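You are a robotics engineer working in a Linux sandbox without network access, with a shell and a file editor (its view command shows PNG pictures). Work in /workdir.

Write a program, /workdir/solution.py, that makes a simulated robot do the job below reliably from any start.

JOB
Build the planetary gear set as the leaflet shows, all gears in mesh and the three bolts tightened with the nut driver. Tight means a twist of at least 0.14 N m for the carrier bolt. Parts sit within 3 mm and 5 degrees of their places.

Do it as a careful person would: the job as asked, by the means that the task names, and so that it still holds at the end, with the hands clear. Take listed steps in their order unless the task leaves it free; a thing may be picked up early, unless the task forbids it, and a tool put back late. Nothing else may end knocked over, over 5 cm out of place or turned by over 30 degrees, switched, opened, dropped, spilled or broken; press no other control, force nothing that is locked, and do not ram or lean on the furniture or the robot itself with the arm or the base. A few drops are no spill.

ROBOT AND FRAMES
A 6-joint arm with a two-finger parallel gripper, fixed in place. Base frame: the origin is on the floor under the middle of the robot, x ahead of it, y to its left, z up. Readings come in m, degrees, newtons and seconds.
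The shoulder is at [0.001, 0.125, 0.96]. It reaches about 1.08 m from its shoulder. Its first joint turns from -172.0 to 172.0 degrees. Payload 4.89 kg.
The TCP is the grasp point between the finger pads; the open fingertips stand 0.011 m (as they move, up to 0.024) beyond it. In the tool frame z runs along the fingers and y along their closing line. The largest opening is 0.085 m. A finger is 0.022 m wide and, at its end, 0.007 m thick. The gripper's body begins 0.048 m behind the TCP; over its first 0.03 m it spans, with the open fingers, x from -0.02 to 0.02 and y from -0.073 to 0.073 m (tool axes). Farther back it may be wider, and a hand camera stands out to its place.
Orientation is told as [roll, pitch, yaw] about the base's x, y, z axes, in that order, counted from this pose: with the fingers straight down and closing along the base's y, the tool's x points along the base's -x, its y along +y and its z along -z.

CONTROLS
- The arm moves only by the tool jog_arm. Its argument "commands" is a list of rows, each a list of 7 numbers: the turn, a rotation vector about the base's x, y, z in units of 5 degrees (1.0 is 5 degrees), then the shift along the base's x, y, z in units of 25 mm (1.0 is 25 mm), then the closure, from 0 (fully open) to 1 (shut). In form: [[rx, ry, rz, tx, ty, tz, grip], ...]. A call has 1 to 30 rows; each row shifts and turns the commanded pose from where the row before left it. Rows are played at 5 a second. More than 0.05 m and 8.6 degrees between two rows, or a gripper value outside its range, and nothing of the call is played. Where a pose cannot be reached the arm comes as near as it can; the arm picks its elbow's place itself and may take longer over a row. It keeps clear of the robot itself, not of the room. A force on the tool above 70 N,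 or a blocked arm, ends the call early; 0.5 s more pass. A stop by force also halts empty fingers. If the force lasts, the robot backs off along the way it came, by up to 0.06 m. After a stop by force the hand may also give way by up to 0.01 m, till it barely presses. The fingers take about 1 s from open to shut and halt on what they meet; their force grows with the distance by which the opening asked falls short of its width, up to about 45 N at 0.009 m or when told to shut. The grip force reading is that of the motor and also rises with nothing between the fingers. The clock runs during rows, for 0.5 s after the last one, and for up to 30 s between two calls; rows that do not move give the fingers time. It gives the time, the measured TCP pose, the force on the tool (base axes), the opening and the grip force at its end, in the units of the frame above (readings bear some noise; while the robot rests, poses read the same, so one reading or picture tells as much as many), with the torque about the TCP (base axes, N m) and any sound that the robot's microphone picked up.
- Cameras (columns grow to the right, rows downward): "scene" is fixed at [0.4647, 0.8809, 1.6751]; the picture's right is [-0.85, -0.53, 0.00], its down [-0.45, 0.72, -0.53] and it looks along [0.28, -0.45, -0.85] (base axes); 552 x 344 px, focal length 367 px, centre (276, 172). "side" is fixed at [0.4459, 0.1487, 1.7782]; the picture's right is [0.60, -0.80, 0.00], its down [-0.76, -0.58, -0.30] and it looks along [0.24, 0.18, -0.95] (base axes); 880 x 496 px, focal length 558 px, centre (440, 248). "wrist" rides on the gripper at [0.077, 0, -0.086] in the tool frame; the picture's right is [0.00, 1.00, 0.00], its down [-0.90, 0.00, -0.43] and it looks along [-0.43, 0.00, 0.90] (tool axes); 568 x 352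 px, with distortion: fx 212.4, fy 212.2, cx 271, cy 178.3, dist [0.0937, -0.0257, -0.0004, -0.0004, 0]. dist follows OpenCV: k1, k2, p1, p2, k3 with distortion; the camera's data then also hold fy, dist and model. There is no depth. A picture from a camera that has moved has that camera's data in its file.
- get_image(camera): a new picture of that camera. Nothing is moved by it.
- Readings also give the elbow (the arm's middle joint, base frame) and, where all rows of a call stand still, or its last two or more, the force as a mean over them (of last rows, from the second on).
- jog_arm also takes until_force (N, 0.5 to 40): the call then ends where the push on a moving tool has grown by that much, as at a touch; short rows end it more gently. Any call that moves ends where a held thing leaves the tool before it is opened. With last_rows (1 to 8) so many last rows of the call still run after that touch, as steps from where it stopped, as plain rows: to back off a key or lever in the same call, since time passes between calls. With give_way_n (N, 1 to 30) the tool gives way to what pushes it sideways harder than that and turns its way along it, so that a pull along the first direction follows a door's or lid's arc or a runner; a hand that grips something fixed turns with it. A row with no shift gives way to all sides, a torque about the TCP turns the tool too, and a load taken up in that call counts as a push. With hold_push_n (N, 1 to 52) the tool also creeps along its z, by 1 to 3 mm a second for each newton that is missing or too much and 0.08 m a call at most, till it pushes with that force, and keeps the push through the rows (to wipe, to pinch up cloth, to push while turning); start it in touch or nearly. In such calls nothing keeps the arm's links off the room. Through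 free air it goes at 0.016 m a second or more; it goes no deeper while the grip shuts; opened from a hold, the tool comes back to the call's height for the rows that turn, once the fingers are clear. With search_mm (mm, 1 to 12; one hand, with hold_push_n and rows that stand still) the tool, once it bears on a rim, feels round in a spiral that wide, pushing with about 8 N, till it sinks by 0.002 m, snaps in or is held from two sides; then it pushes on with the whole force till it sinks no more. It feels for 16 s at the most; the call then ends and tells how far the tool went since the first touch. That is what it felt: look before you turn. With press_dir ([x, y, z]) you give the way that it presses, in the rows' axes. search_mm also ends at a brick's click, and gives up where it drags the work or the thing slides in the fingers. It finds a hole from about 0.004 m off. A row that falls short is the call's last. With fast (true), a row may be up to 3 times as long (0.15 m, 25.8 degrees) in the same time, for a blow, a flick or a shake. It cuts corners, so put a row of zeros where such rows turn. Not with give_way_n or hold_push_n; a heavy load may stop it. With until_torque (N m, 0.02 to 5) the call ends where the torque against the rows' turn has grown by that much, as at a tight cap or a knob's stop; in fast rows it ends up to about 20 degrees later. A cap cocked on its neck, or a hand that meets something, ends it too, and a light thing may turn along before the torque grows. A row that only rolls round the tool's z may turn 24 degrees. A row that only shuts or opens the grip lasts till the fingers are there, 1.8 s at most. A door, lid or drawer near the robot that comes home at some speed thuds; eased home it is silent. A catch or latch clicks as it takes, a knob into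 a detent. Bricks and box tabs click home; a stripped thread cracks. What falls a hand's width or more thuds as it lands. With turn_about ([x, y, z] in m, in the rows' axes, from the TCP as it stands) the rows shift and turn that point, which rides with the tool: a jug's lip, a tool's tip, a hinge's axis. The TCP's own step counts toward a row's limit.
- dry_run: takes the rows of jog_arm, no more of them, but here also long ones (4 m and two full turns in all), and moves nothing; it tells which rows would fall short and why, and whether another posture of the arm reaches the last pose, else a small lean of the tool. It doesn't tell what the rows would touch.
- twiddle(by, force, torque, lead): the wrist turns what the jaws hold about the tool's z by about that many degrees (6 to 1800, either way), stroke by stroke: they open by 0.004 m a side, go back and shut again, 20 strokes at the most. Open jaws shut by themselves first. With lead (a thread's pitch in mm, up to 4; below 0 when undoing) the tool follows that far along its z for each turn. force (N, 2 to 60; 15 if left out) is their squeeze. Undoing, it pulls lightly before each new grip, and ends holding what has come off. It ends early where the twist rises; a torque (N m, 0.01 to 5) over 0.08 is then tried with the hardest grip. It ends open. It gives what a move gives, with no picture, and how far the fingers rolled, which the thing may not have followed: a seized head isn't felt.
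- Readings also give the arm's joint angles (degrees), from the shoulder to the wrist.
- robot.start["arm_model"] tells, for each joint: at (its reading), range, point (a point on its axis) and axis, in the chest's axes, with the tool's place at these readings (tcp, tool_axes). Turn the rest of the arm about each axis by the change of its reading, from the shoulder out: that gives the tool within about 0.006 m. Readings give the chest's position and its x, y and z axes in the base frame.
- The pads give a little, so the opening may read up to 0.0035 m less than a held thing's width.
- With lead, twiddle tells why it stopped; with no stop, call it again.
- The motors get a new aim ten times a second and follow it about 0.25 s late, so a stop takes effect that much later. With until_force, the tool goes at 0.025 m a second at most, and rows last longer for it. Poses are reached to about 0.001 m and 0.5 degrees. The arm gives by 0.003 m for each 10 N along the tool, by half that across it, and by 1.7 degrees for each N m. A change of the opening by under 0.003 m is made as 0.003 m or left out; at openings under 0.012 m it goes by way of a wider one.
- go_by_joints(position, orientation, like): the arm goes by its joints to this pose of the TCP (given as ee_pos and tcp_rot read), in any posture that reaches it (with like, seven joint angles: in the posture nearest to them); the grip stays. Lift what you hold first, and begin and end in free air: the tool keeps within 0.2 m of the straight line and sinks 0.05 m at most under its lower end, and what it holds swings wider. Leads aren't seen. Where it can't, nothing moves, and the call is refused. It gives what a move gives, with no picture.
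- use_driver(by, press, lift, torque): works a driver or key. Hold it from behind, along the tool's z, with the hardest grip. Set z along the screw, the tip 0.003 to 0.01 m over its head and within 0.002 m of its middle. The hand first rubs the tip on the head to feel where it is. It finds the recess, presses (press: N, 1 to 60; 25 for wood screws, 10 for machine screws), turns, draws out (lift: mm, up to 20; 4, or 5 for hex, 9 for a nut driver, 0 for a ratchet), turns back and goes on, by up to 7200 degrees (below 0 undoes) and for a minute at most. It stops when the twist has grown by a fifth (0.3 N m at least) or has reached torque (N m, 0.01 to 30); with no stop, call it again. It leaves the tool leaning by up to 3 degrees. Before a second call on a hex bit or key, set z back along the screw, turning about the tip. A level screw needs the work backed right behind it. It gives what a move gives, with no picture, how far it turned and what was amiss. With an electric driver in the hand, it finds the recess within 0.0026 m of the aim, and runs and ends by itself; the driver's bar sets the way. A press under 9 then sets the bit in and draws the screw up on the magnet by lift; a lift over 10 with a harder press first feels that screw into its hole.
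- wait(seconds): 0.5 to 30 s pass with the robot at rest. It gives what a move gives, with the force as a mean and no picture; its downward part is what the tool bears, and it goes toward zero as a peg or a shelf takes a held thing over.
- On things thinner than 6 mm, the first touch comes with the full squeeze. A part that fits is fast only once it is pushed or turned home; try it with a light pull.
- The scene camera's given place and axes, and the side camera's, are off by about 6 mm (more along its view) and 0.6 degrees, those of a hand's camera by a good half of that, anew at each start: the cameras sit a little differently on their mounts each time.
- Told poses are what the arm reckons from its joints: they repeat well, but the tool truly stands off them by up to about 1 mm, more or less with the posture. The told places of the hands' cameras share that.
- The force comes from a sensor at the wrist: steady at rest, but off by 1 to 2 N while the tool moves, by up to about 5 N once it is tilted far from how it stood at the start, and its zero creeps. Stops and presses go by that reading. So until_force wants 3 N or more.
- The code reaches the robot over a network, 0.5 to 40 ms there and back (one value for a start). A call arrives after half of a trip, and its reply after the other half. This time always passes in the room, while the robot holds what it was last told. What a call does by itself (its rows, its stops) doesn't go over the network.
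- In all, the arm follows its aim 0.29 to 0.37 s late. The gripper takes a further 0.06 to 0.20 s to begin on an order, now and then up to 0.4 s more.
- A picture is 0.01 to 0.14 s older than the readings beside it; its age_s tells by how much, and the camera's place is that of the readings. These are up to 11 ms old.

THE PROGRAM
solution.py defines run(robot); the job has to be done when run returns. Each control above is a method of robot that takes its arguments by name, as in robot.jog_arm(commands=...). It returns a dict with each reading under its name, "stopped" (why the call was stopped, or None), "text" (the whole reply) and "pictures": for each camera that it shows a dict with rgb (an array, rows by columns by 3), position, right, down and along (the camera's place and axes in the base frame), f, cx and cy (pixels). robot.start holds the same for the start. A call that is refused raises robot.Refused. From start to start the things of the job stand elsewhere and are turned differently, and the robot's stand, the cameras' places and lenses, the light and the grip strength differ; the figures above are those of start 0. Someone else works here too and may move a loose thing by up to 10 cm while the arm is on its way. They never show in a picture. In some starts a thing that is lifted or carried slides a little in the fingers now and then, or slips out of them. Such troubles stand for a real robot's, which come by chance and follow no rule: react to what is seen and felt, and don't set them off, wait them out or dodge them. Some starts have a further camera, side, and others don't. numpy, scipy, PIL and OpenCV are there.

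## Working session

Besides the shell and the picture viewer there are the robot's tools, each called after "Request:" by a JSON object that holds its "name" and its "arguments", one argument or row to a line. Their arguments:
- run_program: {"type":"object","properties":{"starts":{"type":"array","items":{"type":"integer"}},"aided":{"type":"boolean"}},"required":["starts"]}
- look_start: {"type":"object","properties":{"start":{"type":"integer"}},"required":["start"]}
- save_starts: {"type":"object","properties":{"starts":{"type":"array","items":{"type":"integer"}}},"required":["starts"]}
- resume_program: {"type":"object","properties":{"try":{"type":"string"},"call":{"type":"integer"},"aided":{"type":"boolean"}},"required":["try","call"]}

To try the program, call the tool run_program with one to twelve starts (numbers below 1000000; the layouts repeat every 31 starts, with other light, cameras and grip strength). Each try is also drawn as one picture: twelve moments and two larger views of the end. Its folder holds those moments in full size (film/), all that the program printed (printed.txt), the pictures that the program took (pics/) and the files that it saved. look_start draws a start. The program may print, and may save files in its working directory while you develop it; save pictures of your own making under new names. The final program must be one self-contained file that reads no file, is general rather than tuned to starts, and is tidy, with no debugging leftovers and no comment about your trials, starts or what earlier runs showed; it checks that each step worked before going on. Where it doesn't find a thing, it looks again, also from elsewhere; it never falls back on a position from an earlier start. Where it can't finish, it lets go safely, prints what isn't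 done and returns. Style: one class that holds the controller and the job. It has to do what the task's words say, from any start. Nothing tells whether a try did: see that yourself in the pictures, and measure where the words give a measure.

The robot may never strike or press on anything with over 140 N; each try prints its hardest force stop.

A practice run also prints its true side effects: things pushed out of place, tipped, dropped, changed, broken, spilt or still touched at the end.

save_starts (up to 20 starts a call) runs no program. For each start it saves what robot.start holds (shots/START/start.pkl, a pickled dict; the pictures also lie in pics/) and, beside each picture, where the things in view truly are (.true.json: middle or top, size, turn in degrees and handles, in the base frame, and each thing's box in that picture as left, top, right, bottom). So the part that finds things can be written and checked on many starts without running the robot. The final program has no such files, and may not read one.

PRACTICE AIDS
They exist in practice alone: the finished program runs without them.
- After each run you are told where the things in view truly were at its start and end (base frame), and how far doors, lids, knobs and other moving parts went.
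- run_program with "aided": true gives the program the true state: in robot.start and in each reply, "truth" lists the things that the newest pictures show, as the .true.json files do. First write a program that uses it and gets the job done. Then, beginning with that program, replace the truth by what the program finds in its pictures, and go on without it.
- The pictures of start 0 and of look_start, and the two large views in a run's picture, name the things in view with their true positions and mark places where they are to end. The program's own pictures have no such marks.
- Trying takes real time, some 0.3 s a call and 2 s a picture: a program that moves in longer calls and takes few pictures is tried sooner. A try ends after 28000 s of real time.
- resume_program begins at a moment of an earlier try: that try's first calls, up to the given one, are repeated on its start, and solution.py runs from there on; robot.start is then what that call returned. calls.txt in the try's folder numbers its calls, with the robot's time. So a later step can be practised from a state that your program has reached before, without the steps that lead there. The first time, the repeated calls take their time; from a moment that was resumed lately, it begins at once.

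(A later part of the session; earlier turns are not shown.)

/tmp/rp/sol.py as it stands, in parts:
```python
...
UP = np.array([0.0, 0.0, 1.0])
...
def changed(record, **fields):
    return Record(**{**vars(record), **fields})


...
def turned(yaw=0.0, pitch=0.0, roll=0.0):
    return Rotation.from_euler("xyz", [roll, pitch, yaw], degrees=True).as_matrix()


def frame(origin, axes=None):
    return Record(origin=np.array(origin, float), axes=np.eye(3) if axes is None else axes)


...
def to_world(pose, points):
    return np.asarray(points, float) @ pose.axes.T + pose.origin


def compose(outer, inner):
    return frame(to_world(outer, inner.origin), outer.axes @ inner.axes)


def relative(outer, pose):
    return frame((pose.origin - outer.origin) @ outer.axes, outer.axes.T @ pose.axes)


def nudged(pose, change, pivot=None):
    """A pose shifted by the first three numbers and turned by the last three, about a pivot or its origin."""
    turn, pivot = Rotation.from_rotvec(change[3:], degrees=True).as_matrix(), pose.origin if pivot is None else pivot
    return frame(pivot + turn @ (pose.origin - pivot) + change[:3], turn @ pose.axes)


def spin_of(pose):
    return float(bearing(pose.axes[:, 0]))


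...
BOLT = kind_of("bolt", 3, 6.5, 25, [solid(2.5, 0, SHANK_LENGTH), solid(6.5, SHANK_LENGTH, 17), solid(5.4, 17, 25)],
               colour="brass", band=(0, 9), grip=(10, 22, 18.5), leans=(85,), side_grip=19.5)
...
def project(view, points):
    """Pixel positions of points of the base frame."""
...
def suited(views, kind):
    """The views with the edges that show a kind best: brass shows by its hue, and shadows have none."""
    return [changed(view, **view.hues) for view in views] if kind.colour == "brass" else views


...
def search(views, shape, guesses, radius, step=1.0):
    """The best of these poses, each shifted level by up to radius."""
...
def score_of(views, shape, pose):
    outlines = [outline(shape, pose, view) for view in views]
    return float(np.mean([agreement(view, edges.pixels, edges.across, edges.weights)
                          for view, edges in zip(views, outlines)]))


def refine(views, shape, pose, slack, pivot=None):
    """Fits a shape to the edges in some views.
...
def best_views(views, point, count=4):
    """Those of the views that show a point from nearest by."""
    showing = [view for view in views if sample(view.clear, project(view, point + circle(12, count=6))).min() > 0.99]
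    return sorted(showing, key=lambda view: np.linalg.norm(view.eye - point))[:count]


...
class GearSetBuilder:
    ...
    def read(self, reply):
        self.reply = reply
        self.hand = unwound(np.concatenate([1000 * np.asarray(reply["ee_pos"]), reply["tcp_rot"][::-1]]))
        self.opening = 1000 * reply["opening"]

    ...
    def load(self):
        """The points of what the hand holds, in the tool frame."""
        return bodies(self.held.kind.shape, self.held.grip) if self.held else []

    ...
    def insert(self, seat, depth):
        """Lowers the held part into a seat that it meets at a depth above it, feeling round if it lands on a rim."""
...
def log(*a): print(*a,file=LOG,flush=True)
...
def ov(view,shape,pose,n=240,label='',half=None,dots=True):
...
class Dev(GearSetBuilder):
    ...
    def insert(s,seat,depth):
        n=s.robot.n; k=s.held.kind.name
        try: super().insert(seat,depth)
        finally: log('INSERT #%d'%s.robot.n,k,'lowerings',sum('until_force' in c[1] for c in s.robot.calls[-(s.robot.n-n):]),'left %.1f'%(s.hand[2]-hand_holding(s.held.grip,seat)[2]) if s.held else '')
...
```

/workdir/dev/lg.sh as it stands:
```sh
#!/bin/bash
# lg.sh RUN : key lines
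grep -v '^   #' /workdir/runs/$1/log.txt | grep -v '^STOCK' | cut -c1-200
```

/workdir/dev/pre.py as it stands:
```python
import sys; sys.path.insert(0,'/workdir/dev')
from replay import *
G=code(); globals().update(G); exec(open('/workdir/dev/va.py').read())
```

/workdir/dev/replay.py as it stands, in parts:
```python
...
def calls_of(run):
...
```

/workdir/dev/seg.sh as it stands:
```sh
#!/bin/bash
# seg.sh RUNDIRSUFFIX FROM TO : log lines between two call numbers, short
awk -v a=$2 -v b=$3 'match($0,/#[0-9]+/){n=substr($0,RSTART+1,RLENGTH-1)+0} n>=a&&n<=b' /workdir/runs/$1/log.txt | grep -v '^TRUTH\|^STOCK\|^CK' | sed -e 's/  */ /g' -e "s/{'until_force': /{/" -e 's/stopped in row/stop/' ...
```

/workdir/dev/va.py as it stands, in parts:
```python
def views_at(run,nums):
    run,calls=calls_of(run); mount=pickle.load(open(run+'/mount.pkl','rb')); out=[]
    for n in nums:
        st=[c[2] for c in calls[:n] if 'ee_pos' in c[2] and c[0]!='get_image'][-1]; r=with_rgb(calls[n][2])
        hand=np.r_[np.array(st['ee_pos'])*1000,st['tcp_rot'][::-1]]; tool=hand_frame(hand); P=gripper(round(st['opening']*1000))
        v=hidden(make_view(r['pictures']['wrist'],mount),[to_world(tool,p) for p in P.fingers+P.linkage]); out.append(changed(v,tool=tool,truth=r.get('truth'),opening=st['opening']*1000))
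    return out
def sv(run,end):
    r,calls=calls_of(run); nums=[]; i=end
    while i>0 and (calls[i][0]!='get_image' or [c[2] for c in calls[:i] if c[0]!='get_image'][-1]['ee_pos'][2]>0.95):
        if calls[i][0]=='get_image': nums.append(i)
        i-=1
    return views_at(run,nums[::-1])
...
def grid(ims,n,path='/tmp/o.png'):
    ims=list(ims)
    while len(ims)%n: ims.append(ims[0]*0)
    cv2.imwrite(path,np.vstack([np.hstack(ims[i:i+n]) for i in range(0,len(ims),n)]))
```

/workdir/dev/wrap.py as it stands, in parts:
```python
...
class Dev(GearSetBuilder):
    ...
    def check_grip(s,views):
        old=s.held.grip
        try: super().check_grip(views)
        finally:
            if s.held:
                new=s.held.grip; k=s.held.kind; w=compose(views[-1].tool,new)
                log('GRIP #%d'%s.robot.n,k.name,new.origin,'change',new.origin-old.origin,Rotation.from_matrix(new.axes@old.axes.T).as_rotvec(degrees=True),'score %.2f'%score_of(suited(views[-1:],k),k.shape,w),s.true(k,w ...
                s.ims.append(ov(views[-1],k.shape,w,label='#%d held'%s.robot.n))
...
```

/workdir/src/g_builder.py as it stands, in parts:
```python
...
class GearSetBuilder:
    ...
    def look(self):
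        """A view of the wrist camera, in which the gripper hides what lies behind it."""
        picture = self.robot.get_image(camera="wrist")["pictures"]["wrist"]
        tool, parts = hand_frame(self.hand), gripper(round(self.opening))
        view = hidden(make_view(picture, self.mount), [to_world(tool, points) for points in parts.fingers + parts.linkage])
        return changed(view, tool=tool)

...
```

View /tmp/o.png

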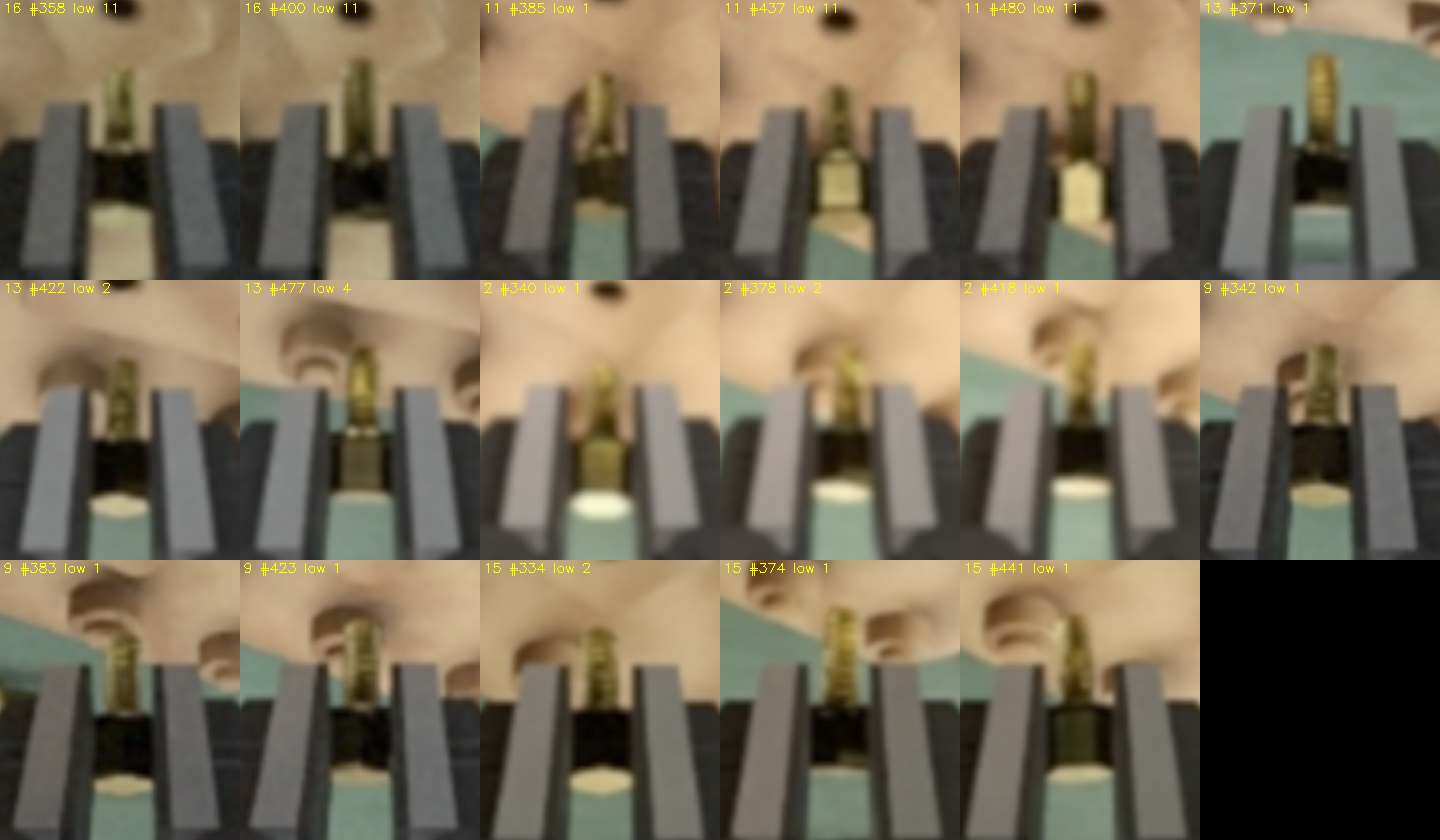

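```bash
cd /workdir; cat > /tmp/ds.py <<'E'
exec(open('/workdir/dev/pre.py').read())
import re,glob,os
out=[]
for r in sorted(glob.glob('/workdir/runs/02[345]_start*')):
    run=os.path.basename(r)
    if not os.path.exists(r+'/calls.pkl') or not os.path.exists(r+'/mount.pkl'): continue
    L=open(r+'/log.txt').read().split('\n')
    b=[l for l in L if l.startswith('CALIBRATED')]
    if not b: continue
    bench=float(b[0].split(']')[1]); _,calls=calls_of(run)
    for i,l in enumerate(L):
        if l.startswith('MEASURE') and ' bolt ' in l:
            n=int(l.split()[1][1:]); m=np.array(l.split('[')[1].split(']')[0].split(),float); lean=float(l.split('lean ')[1].split()[0]); spin=float(l.split('spin ')[1].split()[0])
            if not 45<lean<135: continue
            nums=[n]; k=n-1
            while k>n-7 and len(nums)<3:
                if calls[k][0]=='get_image': nums.insert(0,k)
                elif len(calls[k][1].get('commands',[]))==1 : break
                k-=1
            T=[t for t in calls[n][2].get('truth') or [] if t['name']=='carrier bolt' and np.linalg.norm(np.array(t['centre'])*1000-m)<6]
            out.append(dict(run=run,nums=nums,m=m,lean=lean,spin=spin,bench=bench,truth=T[0] if T else None))
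pickle.dump(out,open('/tmp/bolts.pkl','wb'))
print(len(out),sum(o['truth'] is not None for o in out))
for o in out:
    if o['truth']: t=o['truth']; print(o['run'],o['nums'],o['m'],o['lean'],o['spin'],'%.1f'%o['bench'],{k:v for k,v in t.items() if k in('centre','size','tilt','yaw','axes')})
print([o['truth'] for o in out if o['truth']][0])
E
python3 /tmp/ds.py | cut -c1-250
```

```text
72 25
023_start0 [421, 423] [711.65 807.01 745.93] 88.6 60.3 739.5 {'centre': [0.712, 0.806, 0.747], 'size': [0.013, 0.013, 0.025], 'yaw': 50.0, 'tilt': 90}
023_start0 [435, 437, 439] [615.11 401.71 745.31] 79.9 -89.7 739.5 {'centre': [0.616, 0.402, 0.746], 'size': [0.013, 0.013, 0.025], 'yaw': 156.0, 'tilt': 76}
023_start1 [429, 431, 433] [556.6  417.3  746.24] 87.3 90.6 739.9 {'centre': [0.557, 0.417, 0.747], 'size': [0.013, 0.013, 0.025], 'yaw': 88.0, 'tilt': 90}
023_start21 [408, 410] [415.01 630.75 745.23] 78.9 60.5 739.5 {'centre': [0.416, 0.63, 0.747], 'size': [0.013, 0.013, 0.025], 'yaw': 63.0, 'tilt': 90}
023_start21 [422, 424] [448.31 729.27 745.74] 85.7 -29.9 739.5 {'centre': [0.449, 0.728, 0.747], 'size': [0.013, 0.013, 0.025], 'yaw': -116.0, 'tilt': 90}
023_start4 [361, 363, 365] [819.32 490.78 745.5 ] 86.2 164.0 739.2 {'centre': [0.82, 0.49, 0.747], 'size': [0.013, 0.013, 0.025], 'yaw': 168.0, 'tilt': 90}
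023_start5 [299, 301, 303] [547.72 358.89 745.08] 79.8 -92.3 739.3 {'centre': [0.547, 0.358, 0.747], 'size': [0.013, 0.013, 0.025], 'yaw': -98.0, 'tilt': 90}
025_start11 [412, 414] [741.25 491.39 745.73] 77.1 36.2 740.2 {'centre': [0.741, 0.491, 0.747], 'size': [0.013, 0.013, 0.025], 'yaw': 39.0, 'tilt': 90}
025_start11 [426, 428] [756.13 429.36 745.81] 78.0 -60.8 740.2 {'centre': [0.757, 0.428, 0.747], 'size': [0.013, 0.013, 0.025], 'yaw': -148.0, 'tilt': 90}
025_start11 [684, 686, 688] [748.16  96.97 746.34] 72.4 -91.4 740.2 {'centre': [0.748, 0.096, 0.746], 'size': [0.013, 0.013, 0.025], 'yaw': -8.0, 'tilt': 76}
025_start11 [729, 731, 733] [735.44 115.89 746.04] 80.8 94.8 740.2 {'centre': [0.736, 0.115, 0.746], 'size': [0.013, 0.013, 0.025], 'yaw': 22.0, 'tilt': 76}
025_start12 [377, 379] [714.52 353.66 745.59] 76.7 -27.2 740.1 {'centre': [0.714, 0.354, 0.747], 'size': [0.013, 0.013, 0.025], 'yaw': -27.0, 'tilt': 90}
025_start13 [452, 454] [872.05 400.94 744.91] 81.9 29.2 739.0 {'centre': [0.872, 0.401, 0.747], 'size': [0.013, 0.013, 0.025], 'yaw': 33.0, 'tilt': 90}
025_start13 [466, 468] [807.67 339.27 745.2 ] 86.0 123.3 739.0 {'centre': [0.808, 0.34, 0.747], 'size': [0.013, 0.013, 0.025], 'yaw': -177.0, 'tilt': 102}
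025_start15 [400, 402, 404] [472.03 143.84 746.09] 90.2 151.3 739.6 {'centre': [0.473, 0.143, 0.747], 'size': [0.013, 0.013, 0.025], 'yaw': 28.0, 'tilt': 90}
025_start15 [407, 409] [472.63 143.52 745.57] 82.6 28.2 739.6 {'centre': [0.473, 0.143, 0.747], 'size': [0.013, 0.013, 0.025], 'yaw': 28.0, 'tilt': 90}
025_start15 [412, 414, 416] [471.91 143.47 745.92] 87.6 30.9 739.6 {'centre': [0.473, 0.143, 0.747], 'size': [0.013, 0.013, 0.025], 'yaw': 28.0, 'tilt': 90}
025_start15 [428, 430, 432] [521.61 152.83 745.71] 84.4 -43.3 739.6 {'centre': [0.521, 0.152, 0.747], 'size': [0.013, 0.013, 0.025], 'yaw': 47.0, 'tilt': 90}
025_start2 [367, 369] [536.16 396.21 745.88] 82.7 -134.7 739.9 {'centre': [0.535, 0.395, 0.747], 'size': [0.013, 0.013, 0.025], 'yaw': -141.0, 'tilt': 90}
025_start3 [509, 511] [778.63 620.24 746.19] 88.1 119.0 739.8 {'centre': [0.777, 0.621, 0.747], 'size': [0.013, 0.013, 0.025], 'yaw': 134.0, 'tilt': 90}
025_start3 [524, 526, 528] [709.15 506.67 749.16] 80.6 -88.7 739.8 {'centre': [0.709, 0.507, 0.747], 'size': [0.013, 0.013, 0.025], 'yaw': -146.0, 'tilt': 96}
025_start7 [374, 376, 378] [521.56 436.61 745.79] 89.3 43.2 739.3 {'centre': [0.522, 0.437, 0.747], 'size': [0.013, 0.013, 0.025], 'yaw': 27.0, 'tilt': 90}
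025_start7 [381, 383] [522.05 436.49 745.46] 84.4 31.5 739.3 {'centre': [0.522, 0.437, 0.747], 'size': [0.013, 0.013, 0.025], 'yaw': 27.0, 'tilt': 90}
025_start7 [395, 397, 399] [540.6  407.65 745.9 ] 91.1 -49.2 739.3 {'centre': [0.54, 0.408, 0.747], 'size': [0.013, 0.013, 0.025], 'yaw': -109.0, 'tilt': 90}
025_start9 [329, 331, 333] [537.49 424.14 745.36] 87.0 115.9 739.1 {'centre': [0.537, 0.425, 0.747], 'size': [0.013, 0.013, 0.025], 'yaw': 119.0, 'tilt': 90}
{'name': 'carrier bolt', 'centre': [0.712, 0.806, 0.747], 'size': [0.013, 0.013, 0.025], 'yaw': 50.0, 'tilt': 90, 'foot_top_z': [0.74, 0.753]}
```

```bash
cd /workdir; cat > /tmp/a.py <<'E'
exec(open('/workdir/dev/pre.py').read())
D=[o for o in pickle.load(open('/tmp/bolts.pkl','rb')) if o['truth']]
ims=[]
for o in D[2:]:
    vs=views_at(o['run'],o['nums'][-2:])
    ax=turned(o['spin']-0)@turned(0,o['lean']); pose=frame(o['m']-12.5*ax[:,2],ax)
    for v in vs[::-1][:2]:
        ims.append(ov(v,BOLT.shape,pose,n=200,label='%s %d/%d'%(o['run'][9:],o['lean'],o['truth']['tilt']),half=22,dots=False))
grid(ims[:42],7)
E
python3 /tmp/a.py
```

```text
(no output)
```

View /tmp/o.png

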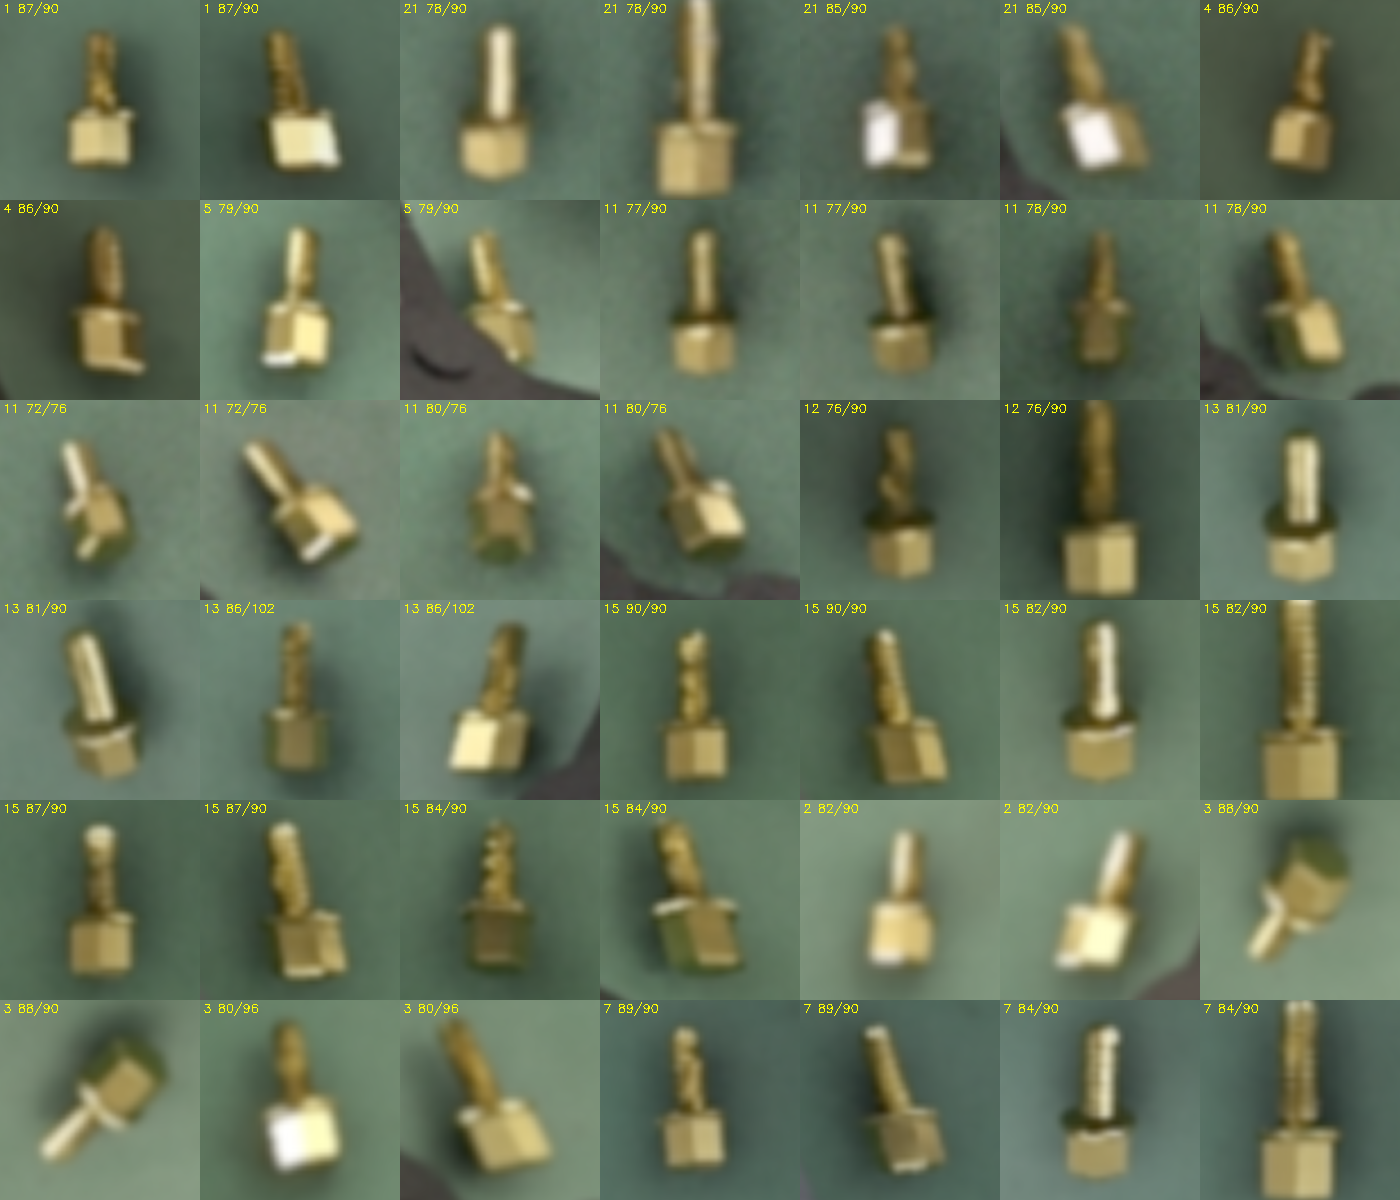

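```bash
cd /workdir; cat > /tmp/ds2.py <<'E'
exec(open('/workdir/dev/pre.py').read())
import re,glob,os
out=[]
for r in sorted(glob.glob('/workdir/runs/02[345]_start*')):
    run=os.path.basename(r)
    if not os.path.exists(r+'/calls.pkl') or not os.path.exists(r+'/mount.pkl'): continue
    L=open(r+'/log.txt').read().split('\n'); _,calls=calls_of(run); mode=None
    for i,l in enumerate(L):
        if l.startswith('PICK'): mode=l.split()[3] if ' bolt ' in l else None; first=True
        if l.startswith('GRIP') and ' bolt ' in l and mode=='raise':
            n=int(l.split()[1][1:]); o=np.array(l.split('[')[1].split(']')[0].split(),float)
            v=views_at(run,[n])[0]
            pitch=[c[2] for c in calls[:n] if c[0]=='jog_arm'][-1]['tcp_rot'][1]
            T=[t for t in v.truth or [] if t['name']=='carrier bolt' and np.linalg.norm(np.array(t['centre'])*1000-to_world(v.tool,[0,0,25]))<25]
            j=next((k for k in range(i,len(L)) if L[k].startswith('INSERT')),None)
            low=[x for x in L[i:j] if 'until_force' in x]
            pos=[np.array(x.split('[')[1].split(']')[0].split(),float) for x in low]
            off=(pos[-1]-pos[0])@turned(spin_of(v.tool)+180) if pos else None
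            out.append(dict(run=run,nums=[n-2,n],origin=o,pitch=pitch,truth=T[0] if T else None,first=first,off=off,low=len(low))); first=False
pickle.dump(out,open('/tmp/held.pkl','wb'))
for o in out: print(o['run'],o['nums'],o['origin'],o['pitch'],o['first'],o['low'],o['off'],o['truth'] and (o['truth']['tilt'],o['truth']['centre']))
E
python3 /tmp/ds2.py | cut -c1-200
```

```text
023_start0 [346, 348] [ 4.21  0.05 40.91] -27.9 True 24 [ -14.05 -248.93   16.9 ] None
023_start0 [386, 388] [ 9.54 -0.02 39.63] -40.0 True 20 [ -10.3  -248.01   11.  ] None
023_start0 [446, 448] [ 1.45 -0.03 43.35] -19.9 True 13 [ -12.26 -248.96   13.8 ] (4, [0.667, 0.553, 0.803])
023_start1 [440, 442] [ 9.39 -0.14 39.05] -41.1 True 32 [ -87.49 -176.06   20.9 ] (3, [0.611, 0.562, 0.802])
023_start1 [493, 495] [ 2.61 -0.01 42.34] -26.1 True 26 [ -89.77 -176.12   16.7 ] None
023_start1 [608, 610] [ 3.48  0.01 41.93] -25.3 True 19 [ -88.45 -176.58   16.8 ] None
023_start21 [369, 371] [ 3.93 -0.   41.19] -33.3 True 94 [-387.78 -373.88   54.6 ] None
023_start21 [431, 433] [ 3.7  -0.09 41.62] -25.4 True 85 [-396.91 -368.87   61.1 ] (4, [0.537, 0.571, 0.803])
023_start21 [485, 487] [ 4.15 -0.   41.22] -27.0 True 78 [-396.68 -366.56   55.6 ] None
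023_start5 [310, 312] [ 0.52  0.02 43.57] -19.8 True 26 [ -56.25 -192.21    5.6 ] (11, [0.554, 0.596, 0.803])
023_start5 [368, 370] [ 4.35 -0.02 41.87] -26.6 True 19 [ -55.36 -191.71   15.5 ] None
023_start5 [422, 424] [ 1.73 -0.06 42.64] -24.2 True 13 [ -56.46 -190.76   15.8 ] None
025_start11 [383, 385] [ 3.34  0.03 42.96] -25.8 True 1 [0. 0. 0.] None
025_start11 [435, 437] [-0.13 -0.14 43.81] -17.7 True 11 [ 0.24 -1.06 -2.  ] (12, [0.612, 0.556, 0.804])
025_start11 [478, 480] [-0.13 -0.14 43.81] -17.7 False 11 [ 0.89 -1.96 -0.5 ] (34, [0.611, 0.554, 0.806])
025_start11 [550, 552] [-0.13 -0.14 43.81] -17.7 False 11 [ 0.38 -1.48 -0.8 ] (35, [0.609, 0.554, 0.807])
025_start11 [591, 593] [-0.13 -0.14 43.81] -17.6 False 11 [ 0.94 -1.47 -1.  ] (40, [0.61, 0.553, 0.807])
025_start11 [740, 742] [ 0.84 -0.12 43.08] -20.6 True 1 [0. 0. 0.] (5, [0.613, 0.556, 0.802])
025_start11 [778, 780] [ 4.82  0.   41.61] -28.1 True 2 [ 1.2  -0.04 -9.8 ] None
025_start12 [349, 351] [ 1.3  -0.15 42.96] -19.2 True 1 [0. 0. 0.] None
025_start12 [441, 443] [ 7.14  0.08 40.93] -35.2 True 2 [ 1.13 -0.16 -9.3 ] None
025_start13 [369, 371] [ 8.51  0.02 39.9 ] -40.0 True 1 [0. 0. 0.] None
025_start13 [420, 422] [ 0.49  0.01 42.73] -18.8 True 2 [ 2.01  0.16 -9.1 ] None
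025_start13 [475, 477] [ 3.72  0.01 41.66] -25.9 True 4 [ 2.39  0.36 -7.3 ] (15, [0.656, 0.257, 0.804])
025_start15 [332, 334] [ 3.32  0.08 41.26] -25.1 True 2 [ 2.44 -0.56 -9.8 ] None
025_start15 [372, 374] [ 7.67  0.12 39.91] -38.5 True 1 [0. 0. 0.] (7, [0.513, 0.473, 0.803])
025_start15 [439, 441] [ 5.9  -0.05 40.51] -31.3 True 1 [0. 0. 0.] (6, [0.514, 0.473, 0.802])
025_start16 [356, 358] [ 0.12 -0.08 43.65] -15.9 True 11 [ 0.88 -1.34 -2.1 ] None
025_start16 [398, 400] [ 0.12 -0.08 43.65] -15.5 False 11 [ 0.9  -1.79 -0.3 ] None
025_start16 [470, 472] [ 0.12 -0.08 43.65] -15.4 False 11 [ 1.04 -1.6  -0.5 ] None
025_start16 [513, 515] [ 0.12 -0.08 43.65] -15.6 False 11 [ 0.51 -1.9   0.  ] None
025_start16 [585, 587] [ 0.12 -0.08 43.65] -15.6 False 11 [ 0.75 -1.3  -0.2 ] None
025_start16 [627, 629] [ 0.12 -0.08 43.65] -15.6 False 11 [ 1.39 -0.81 -0.1 ] None
025_start16 [698, 700] [ 0.12 -0.08 43.65] -15.7 False 11 [ 0.15 -1.65 -0.2 ] None
025_start16 [740, 742] [ 0.12 -0.08 43.65] -15.7 False 11 [ 1.41 -1.84 -0.3 ] None
025_start16 [814, 816] [ 0.12 -0.08 43.65] -15.7 False 11 [ 1.18 -1.05 -0.4 ] None
025_start16 [856, 858] [ 0.12 -0.08 43.65] -15.4 False 11 [ 1.07 -0.65  0.  ] None
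025_start16 [932, 934] [ 0.12 -0.08 43.65] -15.7 False 11 [ 0.87 -1.11 -0.2 ] None
025_start16 [973, 975] [ 0.12 -0.08 43.65] -15.7 False 11 [ 0.97 -1.29 -0.4 ] None
025_start16 [1014, 1016] [ 0.12 -0.08 43.65] -15.4 False 11 [ 1.   -1.73 -0.1 ] None
025_start16 [1089, 1091] [ 0.12 -0.08 43.65] -15.7 False 12 [ 0.85 -1.7  -0.7 ] None
025_start2 [338, 340] [ 1.13  0.02 41.89] -23.2 True 1 [0. 0. 0.] None
025_start2 [376, 378] [ 4.68  0.05 41.68] -29.9 True 2 [ 1.67 -0.6  -9.6 ] (8, [0.633, 0.453, 0.804])
025_start2 [416, 418] [ 6.41  0.02 40.31] -35.8 True 1 [0. 0. 0.] None
025_start3 [366, 368] [ 1.79  0.11 42.72] -25.0 True 1 [0. 0. 0.] None
025_start3 [481, 483] [-1.93 -0.01 43.58] -14.3 True 1 [0. 0. 0.] None
025_start3 [535, 537] [ 1.47 -0.16 42.25] -20.4 True 1 [0. 0. 0.] (18, [0.563, 0.462, 0.801])
025_start7 [345, 347] [ 3.11  0.02 41.45] -24.4 True 1 [0. 0. 0.] None
025_start7 [406, 408] [ 5.46  0.09 40.36] -31.1 True 1 [0. 0. 0.] (1, [0.559, 0.578, 0.803])
025_start7 [519, 521] [-2.16  0.06 43.6 ] -12.9 True 1 [0. 0. 0.] None
025_start8 [325, 327] [ 4.26 -0.03 41.6 ] -27.6 True 1 [0. 0. 0.] None
025_start9 [340, 342] [ 4.49  0.   42.22] -27.1 True 1 [0. 0. 0.] (5, [0.626, 0.557, 0.803])
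025_start9 [381, 383] [ 5.01 -0.17 39.25] -37.2 True 1 [0. 0. 0.] None
025_start9 [421, 423] [ 5.66  0.05 40.77] -31.4 True 1 [0. 0. 0.] None
```

```bash
cd /workdir; cat > /tmp/a.py <<'E'
exec(open('/workdir/dev/pre.py').read())
D=[o for o in pickle.load(open('/tmp/held.pkl','rb')) if o['first'] or o['truth']]
ims=[]
for o in D:
    vs=views_at(o['run'],o['nums']); tool=vs[-1].tool
    axes=tool.axes.T@turned(spin_of(tool)); grip=frame(o['origin'],axes)
    local=suited([changed(view, eye=relative(view.tool, frame(view.eye)).origin, axes=view.axes @ view.tool.axes) for view in vs],BOLT)
    pivot=to_world(grip,21*UP)
    guesses=[nudged(grip,np.array([*(s*grip.axes[:,2]),0,t,0]),pivot) for t in np.arange(-42,43,3) for s in (-1,0,1)]
    g=search(local,BOLT.shape,guesses,0)
    g2=refine(local,BOLT.shape,g,(0.5,0.3,0.5,2,5,2),pivot)
    w=compose(tool,g2); a=w.axes[:,2]@turned(spin_of(tool)+180)
    d=(w.origin-compose(tool,grip).origin)@turned(spin_of(tool)+180)
    print(o['run'],o['nums'],'tilt %5.1f'%np.degrees(np.arcsin(a[0])),'tip',d,'score %.2f'%score_of(local,BOLT.shape,g2),'| truth',o['truth'] and o['truth']['tilt'],o['low'] if o['run'][2]=='5' else '',o['off'][:2] if o['run'][2]=='5' and o['low']<11 else '')
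    ims.append(ov(vs[-1],BOLT.shape,w,n=200,label=o['run'][9:],half=28))
grid(ims[:42],7)
E
python3 /tmp/a.py
```

```text
023_start0 [346, 348] tilt  -0.4 tip [0.15 0.38 0.02] score 0.67 | truth None  
023_start0 [386, 388] tilt   3.3 tip [-1.12 -0.18  0.49] score 0.67 | truth None  
023_start0 [446, 448] tilt  -3.5 tip [ 1.67  0.27 -0.48] score 0.46 | truth 4  
023_start1 [440, 442] tilt   5.3 tip [-1.81 -0.44  0.34] score 0.69 | truth 3  
023_start1 [493, 495] tilt  -1.1 tip [ 0.46 -0.8   1.23] score 0.69 | truth None  
023_start1 [608, 610] tilt  -0.6 tip [ 0.2  -0.63  1.14] score 0.71 | truth None  
023_start21 [369, 371] tilt   9.9 tip [-3.48 -1.17  1.29] score 0.51 | truth None  
023_start21 [431, 433] tilt   0.4 tip [-0.2  -0.1   0.84] score 0.66 | truth 4  
023_start21 [485, 487] tilt  -9.7 tip [3.71 0.1  1.71] score 0.54 | truth None  
023_start5 [310, 312] tilt   7.8 tip [-2.57  0.51  1.6 ] score 0.64 | truth 11  
023_start5 [368, 370] tilt  -2.4 tip [0.99 0.35 1.08] score 0.68 | truth None  
023_start5 [422, 424] tilt   3.2 tip [-1.25 -0.3   0.97] score 0.68 | truth None  
025_start11 [383, 385] tilt   5.7 tip [-2.01 -0.44  1.08] score 0.59 | truth None 1 [0. 0.]
025_start11 [435, 437] tilt   8.9 tip [-2.95 -1.12  1.71] score 0.54 | truth 12 11 
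025_start11 [478, 480] tilt  22.0 tip [-7.61  0.08  2.87] score 0.59 | truth 34 11 
025_start11 [550, 552] tilt  23.0 tip [-8.01  0.03  2.92] score 0.54 | truth 35 11 
025_start11 [591, 593] tilt  33.1 tip [-11.19  -0.03   4.55] score 0.62 | truth 40 11 
025_start11 [740, 742] tilt  -4.3 tip [ 1.33  0.76 -1.29] score 0.52 | truth 5 1 [0. 0.]
025_start11 [778, 780] tilt   6.3 tip [-2.39 -0.42  0.09] score 0.63 | truth None 2 [ 1.2  -0.04]
025_start12 [349, 351] tilt   0.1 tip [-0.01  0.62  1.15] score 0.58 | truth None 1 [0. 0.]
025_start12 [441, 443] tilt   5.6 tip [-1.98  0.76  0.28] score 0.51 | truth None 2 [ 1.13 -0.16]
025_start13 [369, 371] tilt   3.7 tip [-1.17  0.46  0.36] score 0.75 | truth None 1 [0. 0.]
025_start13 [420, 422] tilt  10.1 tip [-3.46  0.14  1.62] score 0.76 | truth None 2 [2.01 0.16]
025_start13 [475, 477] tilt   7.7 tip [-2.75  0.15  1.1 ] score 0.67 | truth 15 4 [2.39 0.36]
025_start15 [332, 334] tilt   3.0 tip [-1.01  0.55  0.16] score 0.74 | truth None 2 [ 2.44 -0.56]
025_start15 [372, 374] tilt   9.8 tip [-3.46 -0.31 -0.7 ] score 0.73 | truth 7 1 [0. 0.]
025_start15 [439, 441] tilt   5.2 tip [-1.82  0.59  0.17] score 0.55 | truth 6 1 [0. 0.]
025_start16 [356, 358] tilt  11.9 tip [-4.26 -0.61  1.55] score 0.53 | truth None 11 
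025_start2 [338, 340] tilt   2.1 tip [-0.66  0.7   1.29] score 0.72 | truth None 1 [0. 0.]
025_start2 [376, 378] tilt   2.0 tip [-0.92  1.64  0.79] score 0.74 | truth 8 2 [ 1.67 -0.6 ]
025_start2 [416, 418] tilt  -1.8 tip [ 0.56 -0.22 -0.16] score 0.74 | truth None 1 [0. 0.]
025_start3 [366, 368] tilt   4.0 tip [-1.2  -0.3   0.41] score 0.66 | truth None 1 [0. 0.]
025_start3 [481, 483] tilt  -1.5 tip [ 0.88 -0.04  1.4 ] score 0.68 | truth None 1 [0. 0.]
025_start3 [535, 537] tilt  15.9 tip [-5.62 -0.02  1.75] score 0.57 | truth 18 1 [0. 0.]
025_start7 [345, 347] tilt   2.1 tip [-0.77 -0.11  0.02] score 0.72 | truth None 1 [0. 0.]
025_start7 [406, 408] tilt  -3.0 tip [ 1.05 -0.33  0.03] score 0.77 | truth 1 1 [0. 0.]
025_start7 [519, 521] tilt   1.6 tip [-0.33  0.68  1.23] score 0.64 | truth None 1 [0. 0.]
025_start8 [325, 327] tilt  -0.5 tip [ 0.43 -1.07  0.49] score 0.61 | truth None 1 [0. 0.]
025_start9 [340, 342] tilt  -0.4 tip [0.26 0.11 0.3 ] score 0.71 | truth 5 1 [0. 0.]
025_start9 [381, 383] tilt  -6.1 tip [ 2.21 -0.12 -0.61] score 0.67 | truth None 1 [0. 0.]
025_start9 [421, 423] tilt   2.5 tip [-0.92 -0.24  0.17] score 0.70 | truth None 1 [0. 0.]
```

View /tmp/o.png

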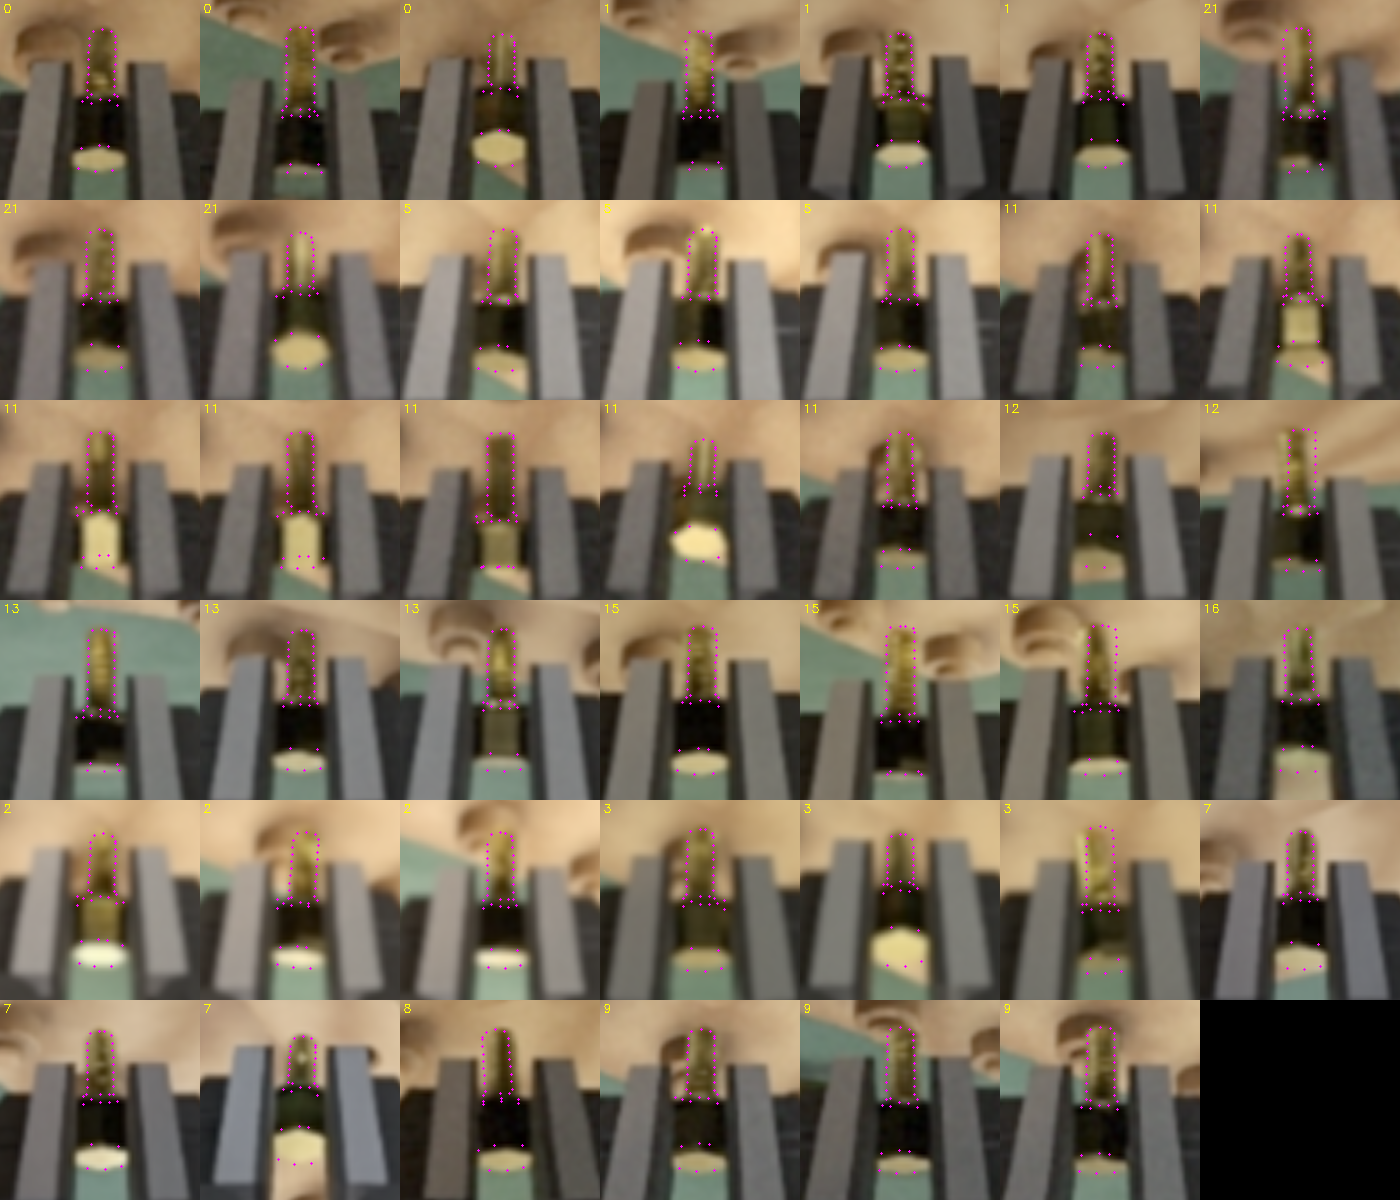

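```bash
cd /workdir; dev/lg.sh 025_start3 | awk '/#528/,0' | grep -v TRUTH | cut -c1-170 | head -14; grep -a STOCK runs/025_start3/log.txt | tail -5 | cut -c1-700; echo; dev/lg.sh 025_start12 | awk '/#379/,0' | grep -v TRUTH | cut -c1-170 | head -8;  grep -a STOCK runs/025_start12/log.txt | tail -6 | cut -c1-600
```

```text
MEASURE #528 bolt 0.73 [709.15 506.67 749.16] moved [-0.85 -3.33  2.97] lean 80.6 spin -88.7 TRUE d=[ 0.15 -0.33  2.16] tilt 96 
PICK #528 bolt raise cost 102.5 [710.49 481.39 767.38 -86.96  60.     0.  ] 22
GRIP #537 bolt [ 1.47 -0.16 42.25] change [0. 0. 0.] [0. 0. 0.] score 0.50 TRUE d=[-2.   -0.43  1.99] tilt 18 
MEASURE #537 wooden block 0.83 [590.01 480.08 754.3 ] moved [-0.03  0.4   0.  ] lean 0.0 spin -89.5 
INSERT #539 bolt lowerings 1 
TROUBLE #539 RuntimeError('the bolt slipped out of the fingers') in ['fit', 'bring_to_seat', 'take', 'put_down', 'stand_in_rack', 'insert', 'insert', 'lower', 'play']
TROUBLE #577 RuntimeError('there is no bolt in sight that the fingers can take') in ['fit', 'bring_to_seat', 'take']
TROUBLE #618 RuntimeError('there is no bolt in sight that the fingers can take') in ['fit', 'bring_to_seat', 'take']
TROUBLE #655 RuntimeError('there is no bolt in sight that the fingers can take') in ['fit', 'bring_to_seat', 'take']
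TROUBLE #694 RuntimeError('there is no bolt in sight that the fingers can take') in ['fit', 'bring_to_seat', 'take']
TROUBLE #733 RuntimeError('there is no bolt in sight that the fingers can take') in ['fit', 'bring_to_seat', 'take']
Traceback (most recent call last):
  File "solution.py", line 1622, in g
    try: return f()
STOCK #577 17 views; wooden block 0.58 [590 479 754] L0; carrier 0.59 [783 262 757] L0; nut driver 0.74 [ 772 -104  824] L0; driver's stand 0.36 [ 773 -104  752] L0; thrust bearing 0.88 [500 187 744] L0; bolt 0.27 [541 446 755] L84
STOCK #618 18 views; wooden block 0.65 [590 479 754] L0; carrier 0.59 [784 262 757] L0; nut driver 0.76 [ 773 -104  823] L0; driver's stand 0.40 [ 773 -104  751] L0; thrust bearing 0.88 [500 187 745] L0; bolt 0.31 [542 439 754] L84; bolt 0.27 [541 399 755] L84
STOCK #655 16 views; wooden block 0.64 [590 480 754] L0; carrier 0.57 [783 262 757] L0; nut driver 0.79 [ 773 -104  823] L0; driver's stand 0.39 [ 772 -104  753] L0; thrust bearing 0.89 [500 187 744] L0; bolt 0.31 [541 385 763] L180; bolt 0.29 [539 437 754] L92
STOCK #694 17 views; wooden block 0.62 [590 479 754] L0; carrier 0.60 [784 262 757] L0; nut driver 0.79 [ 773 -104  823] L0; driver's stand 0.30 [ 772 -104  752] L0; thrust bearing 0.89 [500 187 745] L0; bolt 0.22 [540 450 752] L88
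STOCK #733 17 views; wooden block 0.61 [590 479 755] L0; carrier 0.59 [783 262 758] L0; nut driver 0.78 [ 772 -104  823] L0; driver's stand 0.42 [ 772 -104  751] L0; thrust bearing 0.88 [500 187 744] L0; bolt 0.30 [539 433 754] L89

MEASURE #379 bolt 0.60 [714.52 353.66 745.59] moved [ 0.43 -0.97 -1.22] lean 76.7 spin -27.2 TRUE d=[ 0.52 -0.34 -1.41] tilt 90 
PICK #379 bolt move cost 201.1 [730.11 345.68 768.25 -27.12   0.     0.  ] 22
TROUBLE #395 RuntimeError('the bolt is not where it was seen') in ['fit', 'bring_to_seat', 'take', 'approach', 'measure', 'measure']
MEASURE #434 bolt 0.56 [749.06 467.81 745.96] moved [ 0.88 -0.57 -0.5 ] lean 81.3 spin -58.2 TRUE d=[  6.06 116.81  -0.04] tilt 90 
PICK #434 bolt raise cost 115.9 [759.39 448.6  766.96 -61.72  46.     0.  ] 22
GRIP #443 bolt [ 7.14  0.08 40.93] change [0. 0. 0.] [0. 0. 0.] score 0.45 TRUE d=[-34.53 193.83  25.43] tilt 0 
MEASURE #443 wooden block 0.80 [583.95 561.87 754.57] moved [-0.64 -0.67 -0.15] lean 0.0 spin -123.9 
INSERT #448 bolt lowerings 2 left -1.2
STOCK #429 15 views; wooden block 0.84 [585 563 755] L0; carrier 0.61 [607 334 758] L0; nut driver 0.76 [765   9 824] L0; driver's stand 0.33 [764  10 750] L0; thrust bearing 0.90 [594 -92 745] L0; bolt 0.51 [744 351 748] L83; bolt 0.45 [748 468 746] L80
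STOCK #508 14 views; wooden block 0.81 [584 561 755] L0; carrier 0.59 [607 335 758] L0; nut driver 0.75 [765   9 824] L0; driver's stand 0.35 [766   9 751] L0; thrust bearing 0.89 [593 -92 745] L0; bolt 0.48 [743 352 747] L80
STOCK #553 17 views; wooden block 0.81 [584 561 755] L0; carrier 0.59 [607 334 757] L0; nut driver 0.74 [766   9 824] L0; driver's stand 0.29 [765   9 749] L0; thrust bearing 0.89 [594 -92 745] L0; bolt 0.50 [744 351 747] L80
STOCK #594 15 views; wooden block 0.83 [584 561 755] L0; carrier 0.55 [608 335 758] L0; nut driver 0.75 [766   9 824] L0; driver's stand 0.30 [765   9 750] L0; thrust bearing 0.90 [593 -92 745] L0; bolt 0.48 [743 352 747] L84; bolt 0.24 [490 515 755] L86
STOCK #635 16 views; wooden block 0.82 [584 561 755] L0; carrier 0.59 [608 334 757] L0; nut driver 0.76 [765   9 825] L0; driver's stand 0.31 [765   9 750] L0; thrust bearing 0.90 [594 -92 745] L0; bolt 0.49 [744 352 747] L82
STOCK #678 16 views; wooden block 0.83 [584 561 755] L0; carrier 0.59 [607 334 757] L0; nut driver 0.75 [765   9 824] L0; driver's stand 0.35 [765  10 751] L0; thrust bearing 0.90 [593 -92 745] L0; bolt 0.53 [743 351 748] L81; bolt 0.27 [629 657 748] L76
```

```bash
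cd /workdir; dev/seg.sh 025_start3 537 541 200; dev/seg.sh 025_start12 380 395 150; grep -a -A1 'TROUBLE #395' runs/025_start12/log.txt | tail -1 | cut -c500-900;  cat > /tmp/a.py <<'E'
exec(open('/workdir/dev/pre.py').read())
ims=[]
def crop(v,p,half=40,label=''):
    c=project(v,np.array(p,float)); k=300/2/half
    a=cv2.warpAffine(v.image[:,:,::-1].copy(),np.array([[1/k,0,c[0]-half],[0,1/k,c[1]-half]]),(300,300),flags=cv2.INTER_CUBIC|cv2.WARP_INVERSE_MAP)
    a=(255*(np.clip(a,0,255)/255.)**0.7).astype(np.uint8); cv2.putText(a,label,(3,12),0,.45,(0,255,255),1); return a
vs=views_at('025_start3',[541]); ims.append(crop(vs[0],[561,461,766],50))
for v in best_views(sv('025_start3',577),np.array([561,461,766.])): ims.append(crop(v,[561,461,766],30))
r,calls=calls_of('025_start12')
nums=[n for n in list(range(388,398))+list(range(468,479)) if calls[n][0]=='get_image' and 'wrist' in calls[n][2]['pictures']]
for n,v in zip(nums,views_at('025_start12',nums)): ims.append(crop(v,[743,351,746],50,str(n)))
grid(ims,5)
E
python3 /tmp/a.py
```

```text
GRIP #537 bolt [ 1.47 -0.16 42.25] change [0. 0. 0.] [0. 0. 0.] score 0.50 TRUE d=[-2. -0.43 1.99] tilt 18 
MEASURE #537 wooden block 0.83 [590.01 480.08 754.3 ] moved [-0.03 0.4 0. ] lean 0.0 spin -89.5 
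 #538 2 [550.7 453. 812.2] [ 40.4 -20.4 0.5] F [-1.2, 0.3, -0.7] M [-0.03, -0.2, -0.07] op 10.0 36.9 
 #539 5 {8} [550.9 454. 808.8] [ 40.4 -20.7 0.6] F [-1.6, 0.0, -0.8] M [0.01, -0.25, -0.09] op 0.0 29.7 stop 5: FORCE 
INSERT #539 bolt lowerings 1 
TROUBLE #539 RuntimeError('the bolt slipped out of the fingers') in ['fit', 'bring_to_seat', 'take', 'put_down', 'stand_in_rack', 'insert', 'insert', 'lower', 'play']
 #380 1 [729.7 345.8 813.9] [-28.5 0.2 -0.1] F [-0.3, -0.4, 0.6] M [0.06, -0.02, 0.02] op 21.8 0.1 
 #381 2 [730.3 345.1 814. ] [-26.9 0.2 -0.1] F [-0.1, -0.6, 0.0] M [0.07, 0.0, 0.01] op 21.8 0.1 
 #382 16 {5.0} [730.9 345.5 769.6] [-26.9 0.1 0. ] F [0.0, -0.5, -0.4] M [0.04, 0.0, 0.01] op 21.8 0.0 
 #383 1 [730.9 345.5 769.6] [-26.9 0.1 0. ] F [0.0, -0.2, -0.5] M [0.01, 0.01, 0.01] op 9.9 38.4 
 #384 3 [730.5 345.4 784.1] [-26.9 0.1 0. ] F [-0.1, -0.4, -1.0] M [0.05, -0.01, 0.0] op 9.9 39.1 
 #385 13 [749. 331.9 781.9] [-92.9 0.1 -0.2] F [-0.2, 0.3, 0.2] M [-0.08, 0.0, 0.02] op 9.9 38.8 
 #386 5 {4} [749.2 331.9 769.3] [-92.8 0.2 -0.2] F [-0.3, -0.5, 3.1] M [0.06, 0.06, 0.02] op 9.9 38.5 
 #387 1 [749. 332. 768.2] [-92.8 0.2 -0.2] F [0.2, 0.1, 0.3] M [-0.01, 0.05, 0.02] op 21.8 0.0 
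 #388 4 [748.9 331.9 803.4] [-92.8 0.2 -0.2] F [-0.6, -0.5, -0.7] M [0.05, -0.05, 0.0] op 21.8 0.0 
 #389 1 [748.9 331.9 803.4] [-92.8 0.2 -0.2] F [-0.5, -0.4, -0.5] M [0.04, -0.03, 0.0] op 49.6 0.1 
 #390 13 [833.8 320.6 871.2] [-92.9 60. 0.2] F [-0.7, -0.3, -0.5] M [-0.01, 0.01, -0.14] op 49.6 0.0 
 #392 10 [663.9 330.2 824.7] [-92.8 60. 0.3] F [-1.2, -0.4, -0.2] M [-0.03, -0.01, -0.2] op 49.6 0.1 
 #394 7 [749.2 325.1 809.5] [-93.5 60. 0.1] F [-1.3, 0.0, -0.6] M [-0.03, -0.02, -0.22] op 49.6 0.0 
TROUBLE #395 RuntimeError('the bolt is not where it was seen') in ['fit', 'bring_to_seat', 'take', 'approach', 'measure', 'measure']
ier bolt', [743, 351, 746], 90), ('rier bolt', [585, 370, 778], 0)]
```

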